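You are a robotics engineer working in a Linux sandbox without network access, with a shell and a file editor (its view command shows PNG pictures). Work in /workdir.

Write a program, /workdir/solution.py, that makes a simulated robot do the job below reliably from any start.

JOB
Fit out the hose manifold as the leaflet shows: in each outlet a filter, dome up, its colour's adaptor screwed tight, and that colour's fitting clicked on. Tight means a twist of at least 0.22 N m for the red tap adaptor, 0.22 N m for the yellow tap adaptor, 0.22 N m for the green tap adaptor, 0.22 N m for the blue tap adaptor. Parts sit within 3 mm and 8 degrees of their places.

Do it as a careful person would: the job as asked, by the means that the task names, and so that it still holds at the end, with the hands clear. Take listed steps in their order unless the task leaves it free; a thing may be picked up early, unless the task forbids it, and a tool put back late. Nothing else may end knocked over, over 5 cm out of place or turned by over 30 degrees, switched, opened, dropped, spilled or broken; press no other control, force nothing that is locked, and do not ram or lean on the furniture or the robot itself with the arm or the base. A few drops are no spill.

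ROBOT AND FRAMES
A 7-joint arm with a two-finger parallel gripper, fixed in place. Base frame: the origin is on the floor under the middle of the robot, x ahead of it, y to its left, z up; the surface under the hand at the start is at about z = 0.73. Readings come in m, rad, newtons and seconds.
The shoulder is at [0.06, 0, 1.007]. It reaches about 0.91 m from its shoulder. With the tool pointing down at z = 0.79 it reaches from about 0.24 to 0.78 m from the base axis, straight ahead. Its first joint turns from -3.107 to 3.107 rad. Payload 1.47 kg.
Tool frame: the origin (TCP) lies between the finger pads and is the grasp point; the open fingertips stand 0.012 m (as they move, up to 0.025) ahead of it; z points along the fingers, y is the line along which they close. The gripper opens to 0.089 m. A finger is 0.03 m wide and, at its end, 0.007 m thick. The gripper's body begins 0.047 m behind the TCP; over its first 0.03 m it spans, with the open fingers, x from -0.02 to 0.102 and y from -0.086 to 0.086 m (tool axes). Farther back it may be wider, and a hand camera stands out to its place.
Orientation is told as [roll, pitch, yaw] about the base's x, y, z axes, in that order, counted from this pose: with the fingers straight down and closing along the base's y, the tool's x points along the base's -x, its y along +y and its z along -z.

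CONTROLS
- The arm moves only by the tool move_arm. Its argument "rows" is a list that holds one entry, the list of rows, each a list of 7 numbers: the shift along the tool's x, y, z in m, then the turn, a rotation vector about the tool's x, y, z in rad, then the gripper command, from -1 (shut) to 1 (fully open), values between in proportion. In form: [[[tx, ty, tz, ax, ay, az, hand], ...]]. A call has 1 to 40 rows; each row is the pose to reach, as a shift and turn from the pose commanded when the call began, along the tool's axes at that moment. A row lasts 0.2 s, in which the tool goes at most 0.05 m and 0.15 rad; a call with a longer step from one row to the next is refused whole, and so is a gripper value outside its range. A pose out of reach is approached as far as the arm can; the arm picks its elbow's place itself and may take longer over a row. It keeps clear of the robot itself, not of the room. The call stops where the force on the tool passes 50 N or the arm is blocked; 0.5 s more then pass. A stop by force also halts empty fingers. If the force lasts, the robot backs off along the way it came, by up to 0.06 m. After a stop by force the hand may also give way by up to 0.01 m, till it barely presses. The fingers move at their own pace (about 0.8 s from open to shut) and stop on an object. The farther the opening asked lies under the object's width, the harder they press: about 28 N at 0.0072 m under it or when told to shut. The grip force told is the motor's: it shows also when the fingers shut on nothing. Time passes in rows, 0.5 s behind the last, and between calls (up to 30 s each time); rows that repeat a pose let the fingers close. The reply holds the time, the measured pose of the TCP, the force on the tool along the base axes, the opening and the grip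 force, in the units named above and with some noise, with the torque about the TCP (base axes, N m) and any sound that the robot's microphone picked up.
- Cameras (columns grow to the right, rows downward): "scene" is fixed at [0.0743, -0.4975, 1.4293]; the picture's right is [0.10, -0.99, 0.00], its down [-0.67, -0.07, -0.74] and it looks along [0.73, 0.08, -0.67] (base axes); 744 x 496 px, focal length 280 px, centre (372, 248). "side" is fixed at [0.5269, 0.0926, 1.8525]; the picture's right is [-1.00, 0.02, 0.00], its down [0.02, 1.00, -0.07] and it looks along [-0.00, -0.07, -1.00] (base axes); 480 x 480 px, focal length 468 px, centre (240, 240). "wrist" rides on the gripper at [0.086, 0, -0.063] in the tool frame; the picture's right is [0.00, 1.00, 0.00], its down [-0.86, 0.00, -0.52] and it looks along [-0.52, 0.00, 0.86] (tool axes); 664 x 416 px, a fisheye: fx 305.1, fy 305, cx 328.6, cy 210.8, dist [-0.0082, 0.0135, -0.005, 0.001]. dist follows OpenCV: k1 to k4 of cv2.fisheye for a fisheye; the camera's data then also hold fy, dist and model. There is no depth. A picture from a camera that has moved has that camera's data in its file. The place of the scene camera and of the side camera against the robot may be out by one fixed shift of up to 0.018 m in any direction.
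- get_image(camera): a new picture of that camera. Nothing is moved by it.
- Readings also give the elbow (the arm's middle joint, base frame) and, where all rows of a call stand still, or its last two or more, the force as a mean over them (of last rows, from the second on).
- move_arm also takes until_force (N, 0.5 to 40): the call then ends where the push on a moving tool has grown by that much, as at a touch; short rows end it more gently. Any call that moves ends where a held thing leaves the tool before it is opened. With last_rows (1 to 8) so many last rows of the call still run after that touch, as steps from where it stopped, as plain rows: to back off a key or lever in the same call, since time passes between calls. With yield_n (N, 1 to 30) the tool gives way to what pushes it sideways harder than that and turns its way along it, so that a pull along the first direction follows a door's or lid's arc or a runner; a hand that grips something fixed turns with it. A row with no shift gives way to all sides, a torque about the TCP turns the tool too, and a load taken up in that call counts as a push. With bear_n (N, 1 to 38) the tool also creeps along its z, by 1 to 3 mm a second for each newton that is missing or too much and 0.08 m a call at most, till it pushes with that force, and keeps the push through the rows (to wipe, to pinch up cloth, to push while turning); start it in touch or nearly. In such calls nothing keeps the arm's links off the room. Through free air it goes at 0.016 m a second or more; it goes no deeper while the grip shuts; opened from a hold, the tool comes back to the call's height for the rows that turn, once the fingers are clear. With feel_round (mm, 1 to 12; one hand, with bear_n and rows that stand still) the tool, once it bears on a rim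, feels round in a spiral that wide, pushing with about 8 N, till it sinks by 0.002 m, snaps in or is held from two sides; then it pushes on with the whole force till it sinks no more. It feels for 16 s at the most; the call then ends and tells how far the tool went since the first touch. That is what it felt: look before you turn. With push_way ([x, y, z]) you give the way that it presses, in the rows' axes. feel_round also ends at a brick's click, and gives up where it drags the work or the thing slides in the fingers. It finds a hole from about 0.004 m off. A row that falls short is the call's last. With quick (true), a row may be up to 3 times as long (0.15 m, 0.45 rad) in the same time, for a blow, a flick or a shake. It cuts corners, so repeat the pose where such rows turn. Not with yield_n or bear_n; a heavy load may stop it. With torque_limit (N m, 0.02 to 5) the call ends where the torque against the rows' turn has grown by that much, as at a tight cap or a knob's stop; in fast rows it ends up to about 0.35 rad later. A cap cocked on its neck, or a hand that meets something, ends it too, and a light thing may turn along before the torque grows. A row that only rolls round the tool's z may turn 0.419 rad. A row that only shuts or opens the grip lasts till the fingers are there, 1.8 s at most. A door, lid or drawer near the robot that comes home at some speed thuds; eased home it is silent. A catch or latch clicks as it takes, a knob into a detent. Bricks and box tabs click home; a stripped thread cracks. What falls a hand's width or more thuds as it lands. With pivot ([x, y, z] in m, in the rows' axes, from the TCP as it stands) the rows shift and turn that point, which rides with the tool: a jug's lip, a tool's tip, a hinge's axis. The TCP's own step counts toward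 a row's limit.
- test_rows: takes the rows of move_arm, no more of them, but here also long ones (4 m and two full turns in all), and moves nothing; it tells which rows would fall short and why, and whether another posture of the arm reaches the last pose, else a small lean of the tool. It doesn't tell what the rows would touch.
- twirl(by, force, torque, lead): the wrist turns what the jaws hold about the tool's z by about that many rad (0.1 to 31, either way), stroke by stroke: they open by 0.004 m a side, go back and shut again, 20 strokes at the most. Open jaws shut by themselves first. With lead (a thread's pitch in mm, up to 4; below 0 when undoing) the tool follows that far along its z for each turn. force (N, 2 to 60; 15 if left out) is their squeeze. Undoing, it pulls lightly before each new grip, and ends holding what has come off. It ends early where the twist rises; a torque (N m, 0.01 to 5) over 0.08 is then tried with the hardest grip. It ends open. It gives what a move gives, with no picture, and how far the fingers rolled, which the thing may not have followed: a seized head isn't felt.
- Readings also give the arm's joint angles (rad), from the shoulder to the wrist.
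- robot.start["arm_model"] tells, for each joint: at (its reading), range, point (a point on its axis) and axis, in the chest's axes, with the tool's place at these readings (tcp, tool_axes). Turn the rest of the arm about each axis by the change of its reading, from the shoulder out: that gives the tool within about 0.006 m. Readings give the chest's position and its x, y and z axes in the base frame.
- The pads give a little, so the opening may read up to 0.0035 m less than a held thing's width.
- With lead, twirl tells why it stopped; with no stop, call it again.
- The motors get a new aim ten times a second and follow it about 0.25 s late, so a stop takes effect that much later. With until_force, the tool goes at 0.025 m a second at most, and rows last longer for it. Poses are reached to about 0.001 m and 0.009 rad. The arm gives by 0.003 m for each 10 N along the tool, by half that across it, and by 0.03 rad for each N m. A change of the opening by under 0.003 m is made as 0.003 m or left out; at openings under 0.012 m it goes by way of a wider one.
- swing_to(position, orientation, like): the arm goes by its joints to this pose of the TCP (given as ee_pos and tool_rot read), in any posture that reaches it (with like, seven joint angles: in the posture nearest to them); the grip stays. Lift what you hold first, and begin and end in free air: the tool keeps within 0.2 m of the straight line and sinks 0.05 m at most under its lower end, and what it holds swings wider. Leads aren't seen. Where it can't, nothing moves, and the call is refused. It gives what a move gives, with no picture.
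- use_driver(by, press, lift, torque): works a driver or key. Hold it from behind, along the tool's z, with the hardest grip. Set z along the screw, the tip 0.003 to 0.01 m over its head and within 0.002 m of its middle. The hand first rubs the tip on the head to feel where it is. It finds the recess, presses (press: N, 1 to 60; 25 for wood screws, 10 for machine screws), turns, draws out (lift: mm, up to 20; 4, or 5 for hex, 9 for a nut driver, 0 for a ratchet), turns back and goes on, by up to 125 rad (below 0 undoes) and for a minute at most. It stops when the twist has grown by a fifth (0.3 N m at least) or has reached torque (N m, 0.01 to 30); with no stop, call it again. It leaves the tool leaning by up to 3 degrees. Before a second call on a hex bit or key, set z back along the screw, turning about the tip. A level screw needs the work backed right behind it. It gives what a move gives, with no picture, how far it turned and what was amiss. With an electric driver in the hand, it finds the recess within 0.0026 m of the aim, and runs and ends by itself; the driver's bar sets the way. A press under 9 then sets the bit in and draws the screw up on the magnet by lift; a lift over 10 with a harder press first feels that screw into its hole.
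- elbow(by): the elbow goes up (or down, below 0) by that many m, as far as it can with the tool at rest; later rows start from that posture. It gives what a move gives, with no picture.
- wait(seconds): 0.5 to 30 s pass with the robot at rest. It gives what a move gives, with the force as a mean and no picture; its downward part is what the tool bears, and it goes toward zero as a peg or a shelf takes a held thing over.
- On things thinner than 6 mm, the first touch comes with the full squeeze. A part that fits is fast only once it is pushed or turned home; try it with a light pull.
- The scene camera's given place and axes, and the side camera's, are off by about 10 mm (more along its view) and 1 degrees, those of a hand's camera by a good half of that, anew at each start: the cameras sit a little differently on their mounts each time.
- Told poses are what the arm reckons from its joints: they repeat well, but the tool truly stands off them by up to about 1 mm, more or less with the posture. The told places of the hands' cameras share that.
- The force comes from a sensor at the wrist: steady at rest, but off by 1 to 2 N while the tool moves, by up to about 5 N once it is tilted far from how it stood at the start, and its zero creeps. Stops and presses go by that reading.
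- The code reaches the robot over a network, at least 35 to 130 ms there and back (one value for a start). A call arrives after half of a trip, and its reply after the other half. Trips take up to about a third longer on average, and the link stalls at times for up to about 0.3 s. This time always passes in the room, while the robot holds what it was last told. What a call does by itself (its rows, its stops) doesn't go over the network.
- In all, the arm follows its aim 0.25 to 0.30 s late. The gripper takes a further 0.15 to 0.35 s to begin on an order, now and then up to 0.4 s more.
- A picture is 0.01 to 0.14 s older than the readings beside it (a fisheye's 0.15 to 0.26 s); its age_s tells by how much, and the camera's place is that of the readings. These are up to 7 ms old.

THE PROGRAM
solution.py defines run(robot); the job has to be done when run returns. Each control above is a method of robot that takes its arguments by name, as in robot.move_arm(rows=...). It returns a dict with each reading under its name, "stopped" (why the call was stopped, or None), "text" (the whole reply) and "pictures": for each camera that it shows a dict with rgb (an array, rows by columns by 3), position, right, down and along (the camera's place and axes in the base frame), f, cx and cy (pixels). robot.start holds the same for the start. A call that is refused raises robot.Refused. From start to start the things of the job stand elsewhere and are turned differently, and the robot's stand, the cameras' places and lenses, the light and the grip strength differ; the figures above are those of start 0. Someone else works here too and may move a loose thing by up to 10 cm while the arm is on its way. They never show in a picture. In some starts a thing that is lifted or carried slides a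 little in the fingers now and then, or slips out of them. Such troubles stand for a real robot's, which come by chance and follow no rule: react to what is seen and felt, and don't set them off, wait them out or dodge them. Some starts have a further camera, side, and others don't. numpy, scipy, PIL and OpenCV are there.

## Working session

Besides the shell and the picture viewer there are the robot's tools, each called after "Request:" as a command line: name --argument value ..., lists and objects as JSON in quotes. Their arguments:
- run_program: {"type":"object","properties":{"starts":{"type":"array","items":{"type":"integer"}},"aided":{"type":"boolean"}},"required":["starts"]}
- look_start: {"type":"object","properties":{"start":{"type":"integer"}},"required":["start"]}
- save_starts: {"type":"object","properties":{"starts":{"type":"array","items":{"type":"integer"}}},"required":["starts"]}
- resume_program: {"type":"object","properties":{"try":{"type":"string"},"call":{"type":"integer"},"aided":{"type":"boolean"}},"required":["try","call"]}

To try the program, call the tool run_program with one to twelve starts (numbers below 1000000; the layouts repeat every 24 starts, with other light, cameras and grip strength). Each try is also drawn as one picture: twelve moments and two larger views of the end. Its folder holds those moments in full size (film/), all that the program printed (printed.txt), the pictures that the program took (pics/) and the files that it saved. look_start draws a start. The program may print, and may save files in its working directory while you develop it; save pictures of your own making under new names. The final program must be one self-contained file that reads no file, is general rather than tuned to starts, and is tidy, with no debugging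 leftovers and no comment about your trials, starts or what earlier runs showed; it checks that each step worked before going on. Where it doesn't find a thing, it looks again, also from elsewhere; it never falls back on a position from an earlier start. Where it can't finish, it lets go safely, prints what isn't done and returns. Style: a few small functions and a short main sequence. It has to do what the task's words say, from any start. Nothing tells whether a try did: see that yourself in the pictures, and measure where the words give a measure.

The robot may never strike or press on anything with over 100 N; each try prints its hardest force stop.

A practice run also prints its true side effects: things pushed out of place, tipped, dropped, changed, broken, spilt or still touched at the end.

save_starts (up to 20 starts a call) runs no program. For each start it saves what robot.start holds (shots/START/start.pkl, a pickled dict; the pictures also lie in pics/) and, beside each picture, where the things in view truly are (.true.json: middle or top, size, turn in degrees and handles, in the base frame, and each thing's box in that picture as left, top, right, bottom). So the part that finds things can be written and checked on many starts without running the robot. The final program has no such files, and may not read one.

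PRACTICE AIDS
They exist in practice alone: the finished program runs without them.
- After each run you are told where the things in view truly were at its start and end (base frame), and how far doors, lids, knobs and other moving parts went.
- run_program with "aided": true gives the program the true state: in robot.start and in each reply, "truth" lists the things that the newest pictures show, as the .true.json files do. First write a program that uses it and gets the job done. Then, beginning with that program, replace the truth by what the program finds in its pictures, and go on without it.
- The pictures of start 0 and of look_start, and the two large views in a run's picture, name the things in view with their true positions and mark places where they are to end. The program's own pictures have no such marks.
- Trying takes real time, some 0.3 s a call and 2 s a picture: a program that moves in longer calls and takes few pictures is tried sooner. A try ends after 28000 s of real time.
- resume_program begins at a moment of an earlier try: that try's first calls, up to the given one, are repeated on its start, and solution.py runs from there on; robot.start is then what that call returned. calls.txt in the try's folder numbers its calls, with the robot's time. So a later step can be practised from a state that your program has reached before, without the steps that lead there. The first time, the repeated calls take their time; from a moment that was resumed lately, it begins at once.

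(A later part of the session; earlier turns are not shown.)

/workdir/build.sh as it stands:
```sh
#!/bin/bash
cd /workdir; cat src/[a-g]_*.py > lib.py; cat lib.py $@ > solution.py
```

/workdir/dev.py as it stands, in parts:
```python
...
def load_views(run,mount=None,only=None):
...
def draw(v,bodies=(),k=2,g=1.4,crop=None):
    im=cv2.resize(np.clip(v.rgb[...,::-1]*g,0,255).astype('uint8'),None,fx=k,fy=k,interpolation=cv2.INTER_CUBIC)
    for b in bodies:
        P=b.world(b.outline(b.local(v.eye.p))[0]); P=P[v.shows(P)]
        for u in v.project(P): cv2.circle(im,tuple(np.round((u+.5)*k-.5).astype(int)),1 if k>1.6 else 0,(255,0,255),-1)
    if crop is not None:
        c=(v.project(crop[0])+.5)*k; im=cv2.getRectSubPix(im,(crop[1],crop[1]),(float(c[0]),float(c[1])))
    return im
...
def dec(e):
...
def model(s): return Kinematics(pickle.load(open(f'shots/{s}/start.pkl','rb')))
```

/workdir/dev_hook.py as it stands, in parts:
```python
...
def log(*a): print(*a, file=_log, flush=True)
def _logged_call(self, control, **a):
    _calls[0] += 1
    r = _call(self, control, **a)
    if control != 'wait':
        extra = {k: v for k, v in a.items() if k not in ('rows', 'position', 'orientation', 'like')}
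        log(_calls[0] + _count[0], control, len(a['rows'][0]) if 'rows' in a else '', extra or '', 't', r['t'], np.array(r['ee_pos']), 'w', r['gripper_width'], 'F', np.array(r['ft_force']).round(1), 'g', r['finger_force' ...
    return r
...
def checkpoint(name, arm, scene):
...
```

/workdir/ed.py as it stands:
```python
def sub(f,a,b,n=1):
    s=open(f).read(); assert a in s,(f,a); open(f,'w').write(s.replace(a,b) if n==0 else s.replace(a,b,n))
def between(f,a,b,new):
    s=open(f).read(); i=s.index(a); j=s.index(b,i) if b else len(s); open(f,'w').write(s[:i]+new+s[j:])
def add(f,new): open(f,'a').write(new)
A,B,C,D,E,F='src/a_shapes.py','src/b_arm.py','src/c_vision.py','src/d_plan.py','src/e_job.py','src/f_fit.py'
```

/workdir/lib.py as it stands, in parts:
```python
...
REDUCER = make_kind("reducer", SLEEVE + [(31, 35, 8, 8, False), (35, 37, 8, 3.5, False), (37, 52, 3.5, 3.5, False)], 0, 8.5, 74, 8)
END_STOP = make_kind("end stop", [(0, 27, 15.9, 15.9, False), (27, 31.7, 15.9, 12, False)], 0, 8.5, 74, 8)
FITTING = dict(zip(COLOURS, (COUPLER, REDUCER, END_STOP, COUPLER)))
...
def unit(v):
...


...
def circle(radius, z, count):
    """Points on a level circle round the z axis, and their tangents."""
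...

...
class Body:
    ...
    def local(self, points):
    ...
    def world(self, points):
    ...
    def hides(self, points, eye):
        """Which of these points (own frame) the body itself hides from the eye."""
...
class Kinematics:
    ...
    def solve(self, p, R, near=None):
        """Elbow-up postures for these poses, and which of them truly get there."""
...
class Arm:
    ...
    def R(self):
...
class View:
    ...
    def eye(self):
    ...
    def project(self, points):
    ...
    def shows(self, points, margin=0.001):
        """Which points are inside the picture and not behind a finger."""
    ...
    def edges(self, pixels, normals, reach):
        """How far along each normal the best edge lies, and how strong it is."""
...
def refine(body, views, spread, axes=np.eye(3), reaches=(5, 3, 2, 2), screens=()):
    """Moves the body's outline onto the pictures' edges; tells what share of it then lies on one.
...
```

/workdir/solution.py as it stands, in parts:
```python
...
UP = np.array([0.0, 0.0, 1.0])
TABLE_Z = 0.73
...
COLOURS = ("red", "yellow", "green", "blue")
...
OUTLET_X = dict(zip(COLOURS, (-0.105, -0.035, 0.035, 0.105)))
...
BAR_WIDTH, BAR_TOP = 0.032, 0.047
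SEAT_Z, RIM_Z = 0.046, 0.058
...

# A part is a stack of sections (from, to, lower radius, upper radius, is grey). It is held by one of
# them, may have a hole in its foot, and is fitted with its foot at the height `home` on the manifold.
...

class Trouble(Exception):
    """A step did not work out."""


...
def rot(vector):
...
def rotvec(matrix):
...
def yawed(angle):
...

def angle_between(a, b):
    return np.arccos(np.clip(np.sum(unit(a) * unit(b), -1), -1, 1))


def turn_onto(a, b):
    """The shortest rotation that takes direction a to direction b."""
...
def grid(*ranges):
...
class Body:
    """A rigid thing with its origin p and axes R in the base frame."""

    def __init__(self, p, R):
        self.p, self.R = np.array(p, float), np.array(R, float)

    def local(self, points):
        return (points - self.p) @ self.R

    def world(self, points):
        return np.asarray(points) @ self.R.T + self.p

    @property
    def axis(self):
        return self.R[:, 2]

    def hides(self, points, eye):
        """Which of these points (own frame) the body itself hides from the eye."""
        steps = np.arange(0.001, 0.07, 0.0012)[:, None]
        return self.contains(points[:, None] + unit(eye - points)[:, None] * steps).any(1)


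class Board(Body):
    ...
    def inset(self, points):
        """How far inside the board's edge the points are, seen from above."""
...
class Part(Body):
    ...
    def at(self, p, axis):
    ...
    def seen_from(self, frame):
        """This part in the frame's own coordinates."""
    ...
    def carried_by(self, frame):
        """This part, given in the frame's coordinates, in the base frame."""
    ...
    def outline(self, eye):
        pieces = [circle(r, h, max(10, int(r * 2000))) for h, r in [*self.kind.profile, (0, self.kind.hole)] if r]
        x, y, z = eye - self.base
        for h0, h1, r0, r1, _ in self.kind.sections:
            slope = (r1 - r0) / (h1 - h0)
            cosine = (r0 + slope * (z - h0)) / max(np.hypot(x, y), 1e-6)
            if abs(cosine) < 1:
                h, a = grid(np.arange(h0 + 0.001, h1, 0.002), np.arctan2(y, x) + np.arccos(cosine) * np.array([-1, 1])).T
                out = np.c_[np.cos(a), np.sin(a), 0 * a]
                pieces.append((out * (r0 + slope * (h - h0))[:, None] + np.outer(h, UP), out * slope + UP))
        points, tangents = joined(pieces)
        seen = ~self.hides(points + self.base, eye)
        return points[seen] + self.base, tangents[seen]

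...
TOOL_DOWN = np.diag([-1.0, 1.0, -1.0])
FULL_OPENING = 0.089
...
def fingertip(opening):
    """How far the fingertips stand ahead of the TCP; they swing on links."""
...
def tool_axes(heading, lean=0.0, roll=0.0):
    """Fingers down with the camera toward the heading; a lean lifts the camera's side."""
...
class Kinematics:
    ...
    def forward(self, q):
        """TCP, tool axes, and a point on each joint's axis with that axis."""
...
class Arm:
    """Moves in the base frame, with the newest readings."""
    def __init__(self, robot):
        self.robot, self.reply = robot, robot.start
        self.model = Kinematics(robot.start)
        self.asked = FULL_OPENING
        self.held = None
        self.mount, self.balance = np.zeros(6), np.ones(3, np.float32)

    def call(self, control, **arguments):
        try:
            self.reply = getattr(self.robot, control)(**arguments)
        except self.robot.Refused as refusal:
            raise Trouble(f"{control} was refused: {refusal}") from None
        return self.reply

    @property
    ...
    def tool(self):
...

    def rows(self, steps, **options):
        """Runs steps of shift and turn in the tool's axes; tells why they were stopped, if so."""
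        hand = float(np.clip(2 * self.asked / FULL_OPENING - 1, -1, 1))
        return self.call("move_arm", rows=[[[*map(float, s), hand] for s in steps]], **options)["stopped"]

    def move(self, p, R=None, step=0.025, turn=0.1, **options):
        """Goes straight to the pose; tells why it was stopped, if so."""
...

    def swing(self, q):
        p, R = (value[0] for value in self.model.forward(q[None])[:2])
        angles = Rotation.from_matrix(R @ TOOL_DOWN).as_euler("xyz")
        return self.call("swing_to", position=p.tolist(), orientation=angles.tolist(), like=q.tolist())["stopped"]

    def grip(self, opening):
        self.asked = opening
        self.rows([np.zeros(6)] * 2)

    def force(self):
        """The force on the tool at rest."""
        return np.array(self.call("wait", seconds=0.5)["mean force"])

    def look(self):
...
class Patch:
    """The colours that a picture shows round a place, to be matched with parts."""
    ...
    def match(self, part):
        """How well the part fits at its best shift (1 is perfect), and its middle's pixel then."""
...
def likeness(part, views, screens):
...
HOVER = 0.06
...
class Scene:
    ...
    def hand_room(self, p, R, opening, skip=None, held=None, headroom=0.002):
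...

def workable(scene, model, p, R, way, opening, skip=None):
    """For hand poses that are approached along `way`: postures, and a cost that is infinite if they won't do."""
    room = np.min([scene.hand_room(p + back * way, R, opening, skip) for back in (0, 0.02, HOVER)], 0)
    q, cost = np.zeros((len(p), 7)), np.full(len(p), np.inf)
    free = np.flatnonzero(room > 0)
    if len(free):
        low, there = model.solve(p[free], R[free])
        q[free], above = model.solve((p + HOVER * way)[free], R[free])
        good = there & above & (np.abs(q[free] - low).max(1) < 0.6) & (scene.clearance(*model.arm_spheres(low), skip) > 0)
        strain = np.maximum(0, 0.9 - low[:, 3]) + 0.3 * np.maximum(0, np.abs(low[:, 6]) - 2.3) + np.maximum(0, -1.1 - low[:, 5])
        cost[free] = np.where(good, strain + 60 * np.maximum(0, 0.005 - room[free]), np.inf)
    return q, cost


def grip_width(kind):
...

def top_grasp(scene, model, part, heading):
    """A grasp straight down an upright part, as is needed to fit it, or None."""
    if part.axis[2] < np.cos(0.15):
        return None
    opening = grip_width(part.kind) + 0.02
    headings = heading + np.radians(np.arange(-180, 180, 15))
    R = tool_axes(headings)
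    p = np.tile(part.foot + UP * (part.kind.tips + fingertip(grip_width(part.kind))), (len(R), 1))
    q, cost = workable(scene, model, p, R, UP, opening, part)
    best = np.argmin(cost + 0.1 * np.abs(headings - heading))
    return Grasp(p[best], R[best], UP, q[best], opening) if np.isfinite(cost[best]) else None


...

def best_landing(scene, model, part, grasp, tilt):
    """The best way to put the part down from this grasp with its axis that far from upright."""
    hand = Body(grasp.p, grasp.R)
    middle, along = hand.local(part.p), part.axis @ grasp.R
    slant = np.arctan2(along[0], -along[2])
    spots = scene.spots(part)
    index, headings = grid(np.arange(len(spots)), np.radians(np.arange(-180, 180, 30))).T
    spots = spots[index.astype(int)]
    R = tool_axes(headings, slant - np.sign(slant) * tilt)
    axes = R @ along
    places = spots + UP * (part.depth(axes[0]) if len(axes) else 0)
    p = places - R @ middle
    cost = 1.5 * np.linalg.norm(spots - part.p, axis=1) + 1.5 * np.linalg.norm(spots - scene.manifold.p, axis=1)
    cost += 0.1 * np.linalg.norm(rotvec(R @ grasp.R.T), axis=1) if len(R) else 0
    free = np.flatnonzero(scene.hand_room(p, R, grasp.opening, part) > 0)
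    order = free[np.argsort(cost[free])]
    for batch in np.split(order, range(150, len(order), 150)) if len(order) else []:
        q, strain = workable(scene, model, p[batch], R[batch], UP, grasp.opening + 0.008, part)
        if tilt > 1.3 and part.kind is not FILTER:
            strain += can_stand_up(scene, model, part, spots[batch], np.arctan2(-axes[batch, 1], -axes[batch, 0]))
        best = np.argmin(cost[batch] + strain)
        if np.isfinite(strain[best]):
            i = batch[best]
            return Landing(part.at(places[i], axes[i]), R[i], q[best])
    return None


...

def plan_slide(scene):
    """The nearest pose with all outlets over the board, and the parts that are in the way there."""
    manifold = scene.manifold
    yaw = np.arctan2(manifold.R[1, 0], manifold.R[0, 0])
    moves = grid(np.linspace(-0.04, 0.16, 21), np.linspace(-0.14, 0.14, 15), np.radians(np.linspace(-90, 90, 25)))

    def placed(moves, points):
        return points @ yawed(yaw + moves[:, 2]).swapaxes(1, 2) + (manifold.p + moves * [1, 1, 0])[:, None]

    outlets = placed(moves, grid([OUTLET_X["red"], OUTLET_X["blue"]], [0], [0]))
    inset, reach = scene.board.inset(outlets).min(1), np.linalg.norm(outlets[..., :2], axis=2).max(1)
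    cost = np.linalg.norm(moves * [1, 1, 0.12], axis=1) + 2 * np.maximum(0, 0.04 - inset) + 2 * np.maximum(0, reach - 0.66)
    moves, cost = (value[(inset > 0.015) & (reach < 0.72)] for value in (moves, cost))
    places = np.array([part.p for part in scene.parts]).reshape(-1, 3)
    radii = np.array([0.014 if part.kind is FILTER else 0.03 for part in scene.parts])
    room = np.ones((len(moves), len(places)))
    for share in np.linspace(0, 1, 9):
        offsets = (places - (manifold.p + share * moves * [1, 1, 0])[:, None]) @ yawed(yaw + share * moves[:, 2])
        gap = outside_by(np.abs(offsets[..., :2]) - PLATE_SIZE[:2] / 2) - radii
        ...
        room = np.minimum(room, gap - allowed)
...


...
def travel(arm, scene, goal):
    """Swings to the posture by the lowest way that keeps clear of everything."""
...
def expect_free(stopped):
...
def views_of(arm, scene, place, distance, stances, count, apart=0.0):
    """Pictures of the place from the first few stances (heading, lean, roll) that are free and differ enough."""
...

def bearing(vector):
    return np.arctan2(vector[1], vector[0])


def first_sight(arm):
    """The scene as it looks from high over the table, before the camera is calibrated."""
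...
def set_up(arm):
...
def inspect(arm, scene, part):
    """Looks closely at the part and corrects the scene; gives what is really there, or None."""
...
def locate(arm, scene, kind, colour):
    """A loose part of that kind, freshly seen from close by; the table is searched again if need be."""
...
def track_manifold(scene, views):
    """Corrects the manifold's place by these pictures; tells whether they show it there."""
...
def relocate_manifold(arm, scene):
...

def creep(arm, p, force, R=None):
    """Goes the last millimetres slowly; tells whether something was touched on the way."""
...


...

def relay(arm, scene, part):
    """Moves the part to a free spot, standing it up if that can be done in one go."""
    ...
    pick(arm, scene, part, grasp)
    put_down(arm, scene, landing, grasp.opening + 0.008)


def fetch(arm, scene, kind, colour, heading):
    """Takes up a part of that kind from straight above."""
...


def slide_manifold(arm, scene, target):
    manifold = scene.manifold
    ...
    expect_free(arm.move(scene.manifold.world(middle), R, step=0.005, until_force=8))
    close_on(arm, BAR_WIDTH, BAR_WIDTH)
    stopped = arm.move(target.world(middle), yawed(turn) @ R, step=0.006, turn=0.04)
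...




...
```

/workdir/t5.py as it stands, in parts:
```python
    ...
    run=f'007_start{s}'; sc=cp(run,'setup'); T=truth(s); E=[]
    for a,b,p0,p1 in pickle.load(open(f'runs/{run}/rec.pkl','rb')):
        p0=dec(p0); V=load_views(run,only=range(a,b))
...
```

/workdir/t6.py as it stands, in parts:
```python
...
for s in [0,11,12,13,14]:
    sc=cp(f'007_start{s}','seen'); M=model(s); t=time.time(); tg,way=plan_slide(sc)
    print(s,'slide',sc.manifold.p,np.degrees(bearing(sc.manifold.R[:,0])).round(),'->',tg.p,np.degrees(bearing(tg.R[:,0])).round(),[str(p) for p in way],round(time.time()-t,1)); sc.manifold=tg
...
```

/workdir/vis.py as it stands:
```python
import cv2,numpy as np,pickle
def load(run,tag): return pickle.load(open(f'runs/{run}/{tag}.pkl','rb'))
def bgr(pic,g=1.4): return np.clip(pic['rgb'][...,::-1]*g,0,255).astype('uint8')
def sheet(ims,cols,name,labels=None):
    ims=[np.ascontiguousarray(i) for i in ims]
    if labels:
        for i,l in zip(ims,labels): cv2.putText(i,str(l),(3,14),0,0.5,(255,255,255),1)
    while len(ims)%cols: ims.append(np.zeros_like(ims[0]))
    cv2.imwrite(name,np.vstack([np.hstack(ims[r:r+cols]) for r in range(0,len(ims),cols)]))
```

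View /workdir/v/a.png

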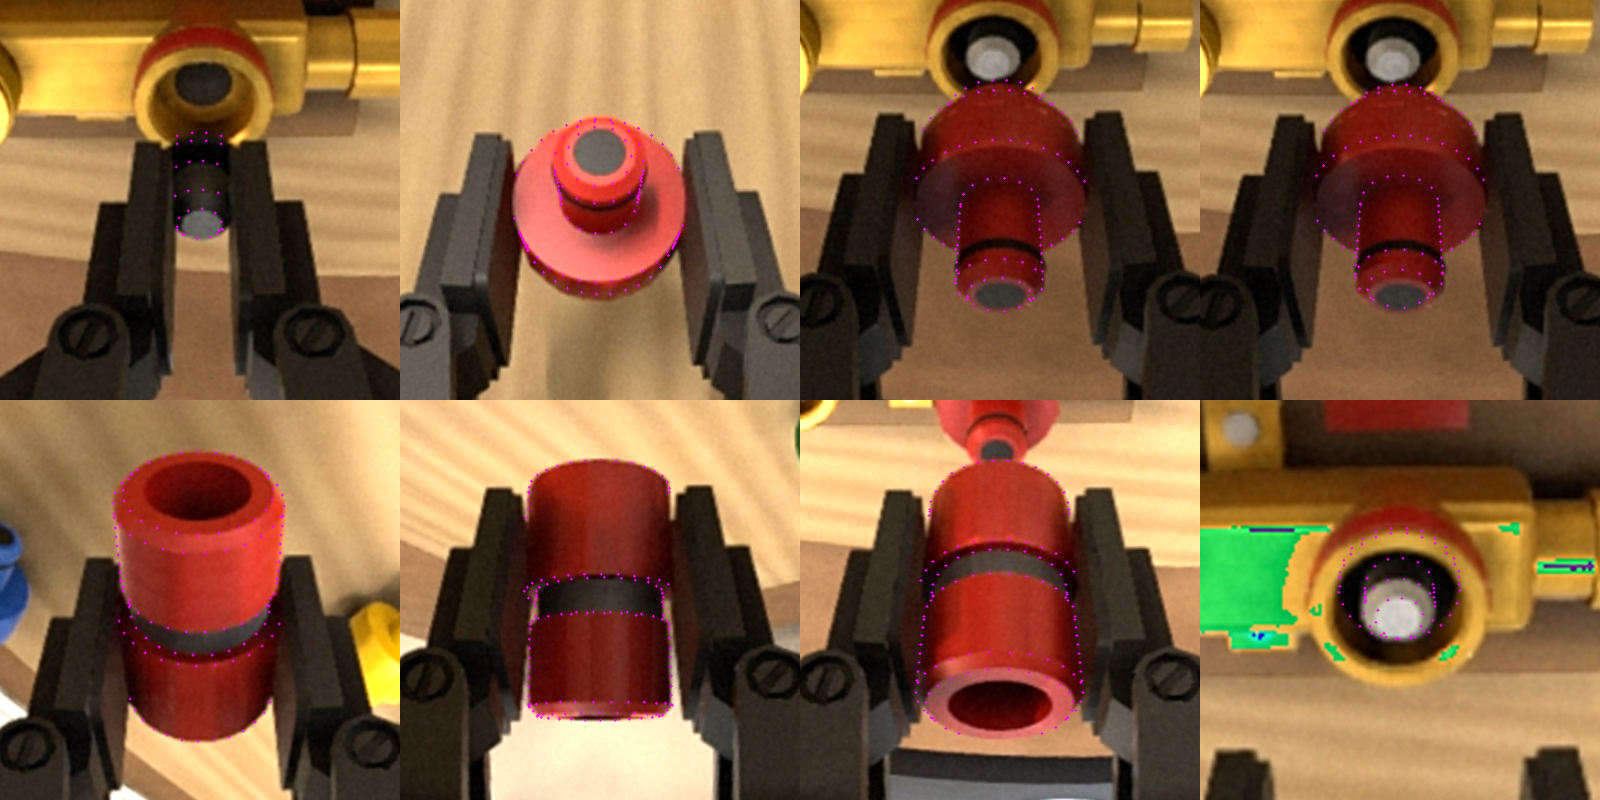

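```bash
cd /workdir; sed -i 's/v.rgb\[...,::-1\]\*g/v.rgb[...,::-1]*float(g)/' dev.py; cat > t8.py <<'EOF'
from dev import *
data={}
for s in [0,11,12,13,14]:
    run=f'007_start{s}'
    for a,b,p0,p1 in pickle.load(open(f'runs/{run}/rec.pkl','rb')):
        p=dec(p1)
        if p is not None and p.score>0.75:
            V=load_views(run,only=range(a,b)); refine(p,V,[0.003]*3+[0.05]*3); data.setdefault(p.kind.name,[]).append((p,V))
def measure(items,h,r,reach=2.5):
    rows=[];ys=[];ws=[]
    for p,V in items:
        for v in V:
            pts,tan=circle(r,h,40); out=unit(pts*[1,1,0]); eye=p.local(v.eye.p)
            ok=~p.hides(pts+out*0.0003+p.base,eye); P=p.world(pts+p.base); ok&=v.shows(P)
            if ok.sum()<3: continue
            P=P[ok]; u=v.project(P); n=unit(v.project(P+1e-5*tan[ok]@p.R.T)-u)[:,::-1]*[-1,1]
            d=lambda e:np.sum((v.project(P+1e-5*e)-u)*n,1)*1e2
            o,w=v.edges(u,n,reach); rows.append(np.c_[d(p.axis),d(out[ok]@p.R.T)]); ys.append(o); ws.append(np.minimum(w/15,1)**2)
    J,y,w0=np.vstack(rows),np.concatenate(ys),np.concatenate(ws); x=np.zeros(2)
    for k in range(10):
        w=w0/(1+((y-J@x)/0.5)**2); x=np.linalg.solve(J.T*w@J+3*np.eye(2),J.T*w@y)
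    return x,np.mean(w0*(np.abs(y-J@x)<0.6)),len(y)
extra={'adaptor':[(0,8.5),(47,4.5),(40,7.8),(42,7.8),(41,7.8)],'coupler':[(0,8.5),(50,8.2)],'reducer':[(0,8.5)],'end stop':[],'filter':[]}
for name,items in data.items():
    print(name,len(items))
    for h,r in [*items[0][0].kind.profile*1000,*extra[name]]:
        try: x,q,n=measure(items,h/1000,r/1000); print(f'   {h:5.1f} {r:5.1f} -> {h+x[0]:5.1f} {r+x[1]:5.1f}  q {q:.2f} n {n}')
        except ValueError: print('   ',h,r,'unseen')
EOF
python3 t8.py
```

```text
reducer 5
     0.0  15.8 ->  -0.1  15.6  q 0.70 n 276
    24.0  15.8 ->  24.1  15.3  q 0.74 n 245
    24.0  13.3 ->  23.8  13.8  q 0.81 n 113
    31.0  13.3 ->  31.1  12.8  q 0.37 n 258
    31.0   8.0 ->  31.2   7.8  q 0.76 n 95
    35.0   8.0 ->  35.1   8.2  q 0.25 n 250
    37.0   3.5 ->  37.5   4.5  q 0.30 n 223
    52.0   3.5 ->  51.9   3.0  q 0.56 n 289
     0.0   8.5 ->  -0.2   9.2  q 0.35 n 120
coupler 10
     0.0  15.8 ->  -0.0  15.5  q 0.66 n 567
    24.0  15.8 ->  24.1  15.1  q 0.68 n 481
    24.0  13.3 ->  23.8  13.2  q 0.67 n 180
    31.0  13.3 ->  30.9  13.8  q 0.73 n 369
    31.0  14.3 ->  30.9  14.0  q 0.67 n 479
    48.0  14.3 ->  48.7  13.9  q 0.27 n 451
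    50.0  12.4 ->  50.0  12.4  q 0.71 n 513
     0.0   8.5 ->  -0.0   9.9  q 0.32 n 280
    50.0   8.2 ->  50.0   8.1  q 0.66 n 240
filter 17
     0.0  12.5 ->   1.3  12.4  q 0.91 n 1029
     2.5  12.5 ->   1.7  12.4  q 0.92 n 1360
     2.5   7.0 ->   6.6   6.5  q 0.37 n 785
    11.5   7.0 ->  12.1   7.1  q 0.98 n 1360
    14.7   4.6 ->  14.9   4.5  q 0.74 n 1360
adaptor 19
     0.0  13.0 ->  -0.4  12.0  q 0.46 n 1079
    10.0  13.0 ->  10.5  14.3  q 0.44 n 359
    10.0  17.7 ->   9.9  17.6  q 0.53 n 946
    25.0  17.7 ->  25.3  17.2  q 0.55 n 1035
    25.0   7.8 ->  24.8   7.8  q 0.21 n 409
    44.5   7.8 ->  45.1   7.6  q 0.32 n 922
    47.0   5.5 ->  46.3   5.6  q 0.62 n 1002
     0.0   8.5 ->  -0.2   8.2  q 0.54 n 520
    47.0   4.5 ->  46.4   4.8  q 0.61 n 647
    40.0   7.8 ->  39.5   7.8  q 0.67 n 910
    42.0   7.8 ->  41.7   8.0  q 0.67 n 913
    41.0   7.8 ->  41.6   7.8  q 0.56 n 912
end stop 5
     0.0  15.9 ->  -0.0  15.6  q 0.46 n 189
    27.0  15.9 ->  26.8  16.0  q 0.84 n 400
    31.7  12.0 ->  31.4  12.0  q 0.59 n 400
```

```bash
cd /workdir; python3 - <<'EOF'
from ed import *
between(A,'# A part is a stack','class Trouble','''# A part is a stack of sections (from, to, lower radius, upper radius, is grey) and is held by one of them.
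# Its profile and its marks are circles (height, radius). Fitted, its foot is at `home` on the manifold.
Kind = namedtuple("Kind", "name sections grip length profile marks home tips")


def make_kind(name, sections, grip, marks, home, tips):
    """All in millimetres; `tips` is how far above the foot the fingertips hold it for fitting."""
    sections = [(*(np.array(s[:4]) / 1000), s[4]) for s in sections]
    profile = np.array(list(dict.fromkeys(c for h0, h1, r0, r1, _ in sections for c in ((h0, r0), (h1, r1)))))
    return Kind(name, sections, sections[grip], profile[-1, 0], profile, np.array(marks) / 1000, home / 1000, tips / 1000)


SLEEVE, SOCKET = [(0, 24, 15.7, 15.7, False), (24, 31, 13.3, 13.3, True)], [(0, 9.6)]
FILTER = make_kind("filter", [(0, 2, 12.4, 12.4, False), (2, 12, 6.9, 6.9, True), (12, 14.8, 6.9, 4.5, True)], 1, [], 46, 5.5)
ADAPTOR = make_kind("adaptor", [(0, 10, 12.6, 12.6, False), (10, 25, 17.6, 17.6, False), (25, 44.5, 7.8, 7.8, False),
                                (44.5, 46.5, 7.8, 5.6, False)], 1, [(0, 8.2), (39.5, 7.8), (41.7, 7.8), (46.5, 4.8)], 48.5, 13)
COUPLER = make_kind("coupler", SLEEVE + [(31, 48.5, 14.1, 14.1, False), (48.5, 50, 14.1, 12.4, False)],
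                    0, SOCKET + [(50, 8.1)], 76, 6)
REDUCER = make_kind("reducer", SLEEVE + [(31, 35, 8, 8, False), (35, 37.5, 8, 3.4, False), (37.5, 52, 3.4, 3.4, False)],
                    0, SOCKET, 76, 6)
END_STOP = make_kind("end stop", [(0, 27, 15.8, 15.8, False), (27, 31.5, 15.8, 12, False)], 0, SOCKET, 76, 6)
FITTING = dict(zip(COLOURS, (COUPLER, REDUCER, END_STOP, COUPLER)))


''')
sub(A,"for h, r in [*self.kind.profile, (0, self.kind.hole)] if r]","for h, r in [*self.kind.profile, *self.kind.marks]]")
sub(B,'''        self.held = None
''','''        self.held, self.heard = None, ""
''')
sub(B,'''from None
        return self.reply''','''from None
        self.heard += str(self.reply.get("heard", ""))
        return self.reply''')
sub(B,'''    def rows(self, steps''','''    @property
    def gripping(self):
        return self.reply["finger_force"] > 2 and self.opening > self.asked + 0.001

    def rows(self, steps''')
between(B,'    def swing','    def grip(','''    def swing(self, q):
        """Goes to the posture by the joints; where that is refused, row by row along the same way."""
        p, R = self.model.forward(np.linspace(self.q, q, 61)[1:])[:2]
        angles = Rotation.from_matrix(R[-1] @ TOOL_DOWN).as_euler("xyz")
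        try:
            return self.call("swing_to", position=p[-1].tolist(), orientation=angles.tolist(), like=q.tolist())["stopped"]
        except Trouble:
            log('REFUSED', self.q, q)
            halves = (slice(0, 30), slice(30, 60))
            stops = (self.rows(np.c_[(p[k] - self.p) @ self.R, rotvec(self.R.T @ R[k])]) for k in halves)
            return next(filter(None, stops), None)

''')
between(E,'def creep(','def relay(','''def lower(arm, p, R, slow=0.007):
    """Lines up over the pose and goes down till something is touched; tells how far above the pose that was."""
    expect_free(arm.move(np.r_[p[:2], arm.p[2]], R, step=0.012))
    if not arm.move(p + slow * UP, step=0.005, until_force=5):
        arm.move(p - 0.006 * UP, step=0.001, until_force=3)
    return arm.p[2] - p[2]


def close_on(arm, width, squeeze):
    arm.grip(max(0.0, width - squeeze))
    if not arm.gripping or abs(arm.opening - width + 0.0005) > 0.0035:
        raise Trouble(f"the fingers stopped at {arm.opening:.4f} instead of {width:.4f}")


def pick(arm, scene, part, grasp):
    travel(arm, scene, grasp.q)
    arm.grip(grasp.opening)
    view, seen = arm.look(), part.at(part.p, part.axis)
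    share = refine(seen, [view], [0.002, 0.002, 1e-6, 1e-3, 1e-3, 0.03], reaches=(5, 3, 2))
    log('pick', part, (seen.p - part.p) * 1000, round(share, 2), round(likeness(seen, [view], [scene.manifold]), 2), view.index)
    if likeness(seen, [view], [scene.manifold]) + share < 0.8:
        raise Trouble(f"the {part} has moved")
    p = grasp.p + seen.p - part.p
    expect_free(arm.move(p + 0.04 * grasp.way, grasp.R))
    expect_free(arm.move(p, grasp.R, step=0.005, until_force=6))
    close_on(arm, grip_width(part.kind), 0.0055 if part.kind is FILTER else 0.012)
    held = seen.seen_from(arm.tool)
    arm.held = held.at(held.p * [1, 0, 1], held.axis * [1, 0, 1])
    scene.parts.remove(part)
    expect_free(arm.move(arm.p + HOVER * grasp.way, step=0.015))


def sight_held(arm, view):
    """Corrects where the held part sits in the fingers; tells how far it has turned in them."""
    if not arm.gripping:
        raise Trouble(f"the {arm.held} was lost")

    def rated(part, play):
        share = refine(part, [view], [0.003, 0.001, 0.002, 0.01, play, 0.01], view.tool.R, reaches=(7, 4, 2, 2))
        return share + (0 if part.kind is FILTER else 2 * likeness(part, [view], [])), part

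    expected = arm.held.carried_by(view.tool)
    score, part = rated(expected.at(expected.p, expected.axis), 0.005)
    trials = [expected.at(expected.p + view.tool.R @ [x, 0, z], rot(turn * view.tool.R[:, 1]) @ expected.axis)
              for x, z, turn in grid([-0.006, 0, 0.006], [-0.004, 0.004, 0.012], np.linspace(-0.75, 0.75, 7))]
    if expected.kind is not FILTER:
        patch = Patch(view, expected.colour, expected.p, 0.003)
        trials = sorted(trials, key=lambda trial: -patch.match(trial)[0])[:4]
    else:
        trials = trials[3::7]
    other_score, other = max((rated(trial, 0.2) for trial in trials), key=lambda result: result[0])
    log('held', arm.held, arm.held.p, arm.held.axis, *[f'| {s:.2f} {(x.seen_from(view.tool).p - arm.held.p) * 1000} {angle_between(x.axis, expected.axis):.2f}' for s, x in ((score, part), (other_score, other))], view.index)
    part = other if other_score > score + 0.08 else part
    arm.held = part.seen_from(view.tool)
    return angle_between(part.axis, expected.axis)


def let_go(arm, opening):
    arm.grip(opening)
    arm.held = None
    expect_free(arm.move(arm.p + HOVER * UP, step=0.015))


def put_down(arm, scene, landing):
    travel(arm, scene, landing.q)
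    sight_held(arm, arm.look())
    opening = grip_width(arm.held.kind) + 0.021
    R = turn_onto(landing.R @ arm.held.axis, landing.part.axis) @ landing.R
    p = landing.part.p - R @ arm.held.p
    if scene.hand_room(p, R, opening) < -0.003:
        R, p = landing.R, landing.part.p - landing.R @ arm.held.p
    log('put', lower(arm, p, R))
    scene.parts.insert(0, arm.held.carried_by(arm.tool))
    let_go(arm, opening)


''')
sub(E,"put_down(arm, scene, landing, grasp.opening + 0.008)","put_down(arm, scene, landing)")
between(E,'def fetch(','def slide_manifold','''def fetch(arm, scene, kind, colour):
    """Takes up a part of that kind from straight above."""
    for _ in range(6):
        part = locate(arm, scene, kind, colour)
        grasp = top_grasp(scene, arm.model, part)
        if grasp is not None:
            return pick(arm, scene, part, grasp)
        relay(arm, scene, part)
    raise Trouble(f"the {part} would not stand up")


''')
sub(E,'''    close_on(arm, BAR_WIDTH, BAR_WIDTH)''','''    close_on(arm, BAR_WIDTH, 0.012)''')
add(E,'''def steady_manifold(arm, scene):
    """Slides the manifold wholly onto the board, where pressing on it won't tip it."""
    for _ in range(6):
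        target, in_the_way = plan_slide(scene)
        if target is None:
            return
        log('slide', scene.manifold.p, bearing(scene.manifold.R[:, 0]), target.p, bearing(target.R[:, 0]), [str(p) for p in in_the_way])
        if in_the_way:
            scene.reserved = [target]
            part = inspect(arm, scene, in_the_way[0])
            if part is not None:
                relay(arm, scene, part)
            scene.reserved = []
        else:
            slide_manifold(arm, scene, target)
    raise Trouble("the manifold would not go onto the board")


def recover(arm, scene):
    """Empties and frees the hand after a step went wrong."""
    scene.reserved = []
    if arm.held is None or not arm.gripping:
        arm.held = None
        arm.grip(min(FULL_OPENING, arm.opening + 0.012))
    arm.move(np.r_[arm.p[:2], max(arm.p[2], scene.board.p[2] + 0.15)], step=0.005, until_force=12)
    if arm.held is not None:
        sight_held(arm, arm.look())
        put_down(arm, scene, plan_landing(scene, arm.model, arm.held, arm.tool))
    relocate_manifold(arm, scene)


''')
sub(D,"def top_grasp(scene, model, part, heading):","def top_grasp(scene, model, part):")
sub(D,'''    headings = heading + np.radians(np.arange(-180, 180, 15))
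    R = tool_axes(headings)''','''    turns = np.radians(np.arange(-180, 180, 15))
    R = tool_axes(bearing(part.p) + turns)''')
sub(D,"0.1 * np.abs(headings - heading)","0.1 * np.abs(turns)")
sub(E,'''def bearing(vector):
    return np.arctan2(vector[1], vector[0])


''','')
sub(A,'''def angle_between''','''def bearing(vector):
    return np.arctan2(vector[1], vector[0])


def angle_between''')
sub(D,'''def best_landing(scene, model, part, grasp, tilt):
    """The best way to put the part down from this grasp with its axis that far from upright."""
    hand = Body(grasp.p, grasp.R)
    middle, along = hand.local(part.p), part.axis @ grasp.R''','''def best_landing(scene, model, part, hand, tilt):
    """The best way to put the part down from a hand at this pose, with its axis that far from upright."""
    middle, along, opening = (part.p - hand.p) @ hand.R, part.axis @ hand.R, grip_width(part.kind) + 0.021''')
sub(D,"rotvec(R @ grasp.R.T)","rotvec(R @ hand.R.T)")
sub(D,"scene.hand_room(p, R, grasp.opening, part)","scene.hand_room(p, R, opening, part)")
sub(D,"UP, grasp.opening + 0.008, part)","UP, opening, part)")
sub(D,'''def plan_slide(scene):
    """The nearest pose with all outlets over the board, and the parts that are in the way there."""
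    manifold = scene.manifold
    yaw = np.arctan2(manifold.R[1, 0], manifold.R[0, 0])
''','''def plan_landing(scene, model, held, hand):
    """Some way to put down the held part, upright if possible."""
    for tilt in (0.0, np.pi / 2, 0.3, 2.1, 0.7, 1.2, 2.6):
        landing = best_landing(scene, model, held.carried_by(hand), hand, tilt)
        if landing is not None:
            return landing
    raise Trouble(f"nowhere to put the {held}")


def plan_slide(scene):
    """The nearest pose with all outlets over the board (None if they are), and the parts in the way there."""
    manifold = scene.manifold
    yaw, ends = bearing(manifold.R[:, 0]), grid([OUTLET_X["red"], OUTLET_X["blue"]], [0], [0])
    if scene.board.inset(manifold.world(ends)).min() > 0.012 and np.hypot(*manifold.world(ends).T[:2]).max() < 0.72:
        return None, []
''')
between(D,"    def placed(moves","    inset, reach =",'''    outlets = ends @ yawed(yaw + moves[:, 2]).swapaxes(1, 2) + (manifold.p + moves * [1, 1, 0])[:, None]
''')
sub(D,"25)))\n\n    outlets","25)))\n    outlets")
sub(D,"(inset > 0.015) & (reach < 0.72)","(inset > 0.022) & (reach < 0.71)")
open(F,'w').write('''# ---------------------------------------------------------------- fitting

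THREAD_PITCH, THREAD_DEPTH = 0.0018, 0.006
TWIST = 0.3
PUSH = 36.0


def stance_over(arm, scene, colour, p):
    """The hand's axes and posture for working at p on that outlet, with the manifold across the picture."""
    manifold, turns = scene.manifold, np.radians(np.arange(-180, 180, 15))
    R = tool_axes(bearing(-manifold.R[:, 1]) + turns)
    q, cost = workable(scene, arm.model, np.tile(p + 0.012 * UP, (len(R), 1)), R, UP, 0.055, rise=0.03)
    best = np.argmin(cost + 0.6 * np.abs(np.sin(turns)) - 0.1 * np.cos(turns))
    if not np.isfinite(cost[best]):
        raise Trouble(f"no room to work on the {colour} outlet")
    return R[best], q[best]


def place_in_outlet(arm, scene, colour):
    """Lowers the held part into its outlet till it touches; tells how far short of home that is."""
    home = scene.manifold.home(arm.held.kind, colour)
    R, q = stance_over(arm, scene, colour, home.carried_by(scene.manifold).p + UP * arm.held.p[2])
    travel(arm, scene, q)
    view = arm.look()
    if sight_held(arm, view) > 0.08:
        raise Trouble(f"the {arm.held} has turned in the fingers")
    if not track_manifold(scene, [view]):
        raise Trouble("the manifold has moved")
    short = lower(arm, home.carried_by(scene.manifold).p - R @ arm.held.p, R, slow=0.013)
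    log('short', short)
    return short


def check_seat(arm, scene, kind, colour):
    """Looks whether the part sits at its place, and if so enters it there."""
    home = scene.manifold.home(kind, colour)
    place = home.carried_by(scene.manifold).p
    stances = [(bearing(-scene.manifold.R[:, 1]) + turn, lean, 0) for lean in (0.35, 0.0) for turn in (0, np.pi, 0.8, -0.8)]
    stances.sort(key=lambda stance: np.cos(stance[0] - bearing(place)) < -0.6)
    views = views_of(arm, scene, place, 0.19, stances, 2, 0.3)
    track_manifold(scene, views)
    seen = home.carried_by(scene.manifold)
    share = refine(seen, views, [0.002] * 3 + [0.05] * 3, reaches=(7, 4, 2, 2), screens=[scene.manifold])
    seen = seen.seen_from(scene.manifold)
    log('seat', seen, (seen.p - home.p) * 1000, seen.axis, round(share, 2), views[0].index)
    if share < 0.45 or np.linalg.norm(seen.p - home.p) > 0.003 or angle_between(seen.axis, UP) > np.radians(8):
        raise Trouble(f"the {seen} is not at its place in the {colour} outlet")
    scene.manifold.fitted.append(home)


def drop_filter(arm, scene, colour):
    if place_in_outlet(arm, scene, colour) > RIM_Z - SEAT_Z - 0.0025:
        raise Trouble("the filter caught on the outlet's rim")
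    let_go(arm, 0.034)


def screw_adaptor(arm, scene, colour):
    short = place_in_outlet(arm, scene, colour)
    if short > THREAD_DEPTH + 0.002:
        raise Trouble("the adaptor caught on the outlet's rim")
    arm.held, turned, stopped = None, 0.0, None
    while not stopped and turned < 50:
        reply = arm.call("twirl", by=18, force=20, torque=TWIST, lead=THREAD_PITCH * 1000)
        turned, stopped = turned + reply["fingers rolled"], reply["stopped"]
        log('twirl', turned, stopped)
    let_go(arm, 0.056)
    if "torque asked" not in str(stopped):
        raise Trouble(f"the {colour} adaptor did not get tight")


def press(arm):
    """Pushes straight down, harder and harder, till there is a snap; then eases off."""
    arm.heard, steps, force = "", [], np.zeros(3)
    while not arm.heard and force[2] < PUSH and len(steps) < 14:
        steps.append(np.r_[np.r_[0.0003 * force[:2], -0.003] @ arm.R, 0, 0, 0])
        expect_free(arm.rows([steps[-1]] * 3))
        force = np.array(arm.reply["mean force"])
        log('press', force, arm.heard)
    arm.rows(-np.cumsum(steps[::-1], 0))


def holds_fast(arm):
    """Whether the gripped part resists a light pull."""
    height = arm.p[2]
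    arm.rows([[0, 0, -0.003, 0, 0, 0]] * 4)
    pull, given = -arm.reply["mean force"][2], arm.p[2] - height
    log('pull', pull, given)
    arm.rows([[0, 0, 0.003, 0, 0, 0]] * 2)
    return pull > 2 and given < 0.0015


def click_fitting(arm, scene, colour):
    kind = arm.held.kind
    if place_in_outlet(arm, scene, colour) > 0.008:
        raise Trouble(f"the {arm.held} caught on the adaptor")
    grip, R, foot = arm.p, arm.R, arm.held.carried_by(arm.tool).foot
    shoulder, opening = (0.031, 0.0185) if kind is REDUCER else (kind.length, 0.01)
    top = foot + UP * (shoulder + fingertip(opening))
    for _ in range(3):
        let_go(arm, grip_width(kind) + 0.02)
        arm.grip(opening)
        log('top', lower(arm, top, R))
        press(arm)
        expect_free(arm.move(grip + HOVER * UP, R, step=0.015))
        arm.grip(grip_width(kind) + 0.02)
        expect_free(arm.move(grip, R, step=0.005, until_force=6))
        close_on(arm, grip_width(kind), 0.012)
        if holds_fast(arm):
            return let_go(arm, grip_width(kind) + 0.02)
    raise Trouble(f"the {colour} {kind.name} would not click on")


def fit(arm, scene, kind, colour):
    """Fits one part; what goes wrong on the way is put right and tried again."""
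    insert = drop_filter if kind is FILTER else screw_adaptor if kind is ADAPTOR else click_fitting
    for attempt in range(8):
        try:
            if attempt:
                recover(arm, scene)
            steady_manifold(arm, scene)
            fetch(arm, scene, kind, scene.manifold.home(kind, colour).colour)
            insert(arm, scene, colour)
            return check_seat(arm, scene, kind, colour)
        except Trouble as trouble:
            print(f"{colour} outlet, {kind.name}: {trouble}")
            log('TROUBLE', trouble)
    raise Trouble("it was tried eight times")


def withdraw(arm):
    """Leaves the hand open and clear above the table."""
    if arm.held is not None and arm.gripping:
        arm.move(arm.p - 0.2 * UP, step=0.005, until_force=3)
    arm.grip(FULL_OPENING if arm.opening > 0.07 else arm.opening + 0.015)
    arm.move(np.r_[0.85 * arm.p[:2], TABLE_Z + 0.3] if arm.p[2] > TABLE_Z + 0.15 else arm.p + 0.12 * UP, until_force=15)


def run(robot):
    arm = Arm(robot)
    to_do = [(kind or FITTING[colour], colour) for kind in (FILTER, ADAPTOR, None) for colour in COLOURS]
    try:
        scene = set_up(arm)
        while to_do:
            checkpoint(str(12 - len(to_do)), arm, scene)
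            fit(arm, scene, *to_do[0])
            to_do.pop(0)
        print("All four outlets are fitted out.")
    except Trouble as trouble:
        print(f"Stopped, as {trouble}. Not done:", ", ".join(f"{kind.name} ({colour} outlet)" for kind, colour in to_do))
    withdraw(arm)
''')
sub(D,"def workable(scene, model, p, R, way, opening, skip=None):","def workable(scene, model, p, R, way, opening, skip=None, rise=HOVER):")
sub(D,"for back in (0, 0.02, HOVER)]","for back in (0, rise / 3, rise)]")
sub(D,"(p + HOVER * way)[free]","(p + rise * way)[free]")
sub('dev_hook.py',"r.get('sound', '')","r.get('heard', '')")
EOF
./build.sh dev_hook.py; python3 - <<'EOF'
import re
s=open('/workdir/src/f_fit.py').read()
print(len(open('/workdir/solution.py').read().splitlines()))
EOF
python3 t6.py 2>&1 | tail -3
```

```text
1568
    t=time.time(); g=top_grasp(sc,M,p,0)
                     ~~~~~~~~~^^^^^^^^^^
TypeError: top_grasp() takes 3 positional arguments but 4 were given
```

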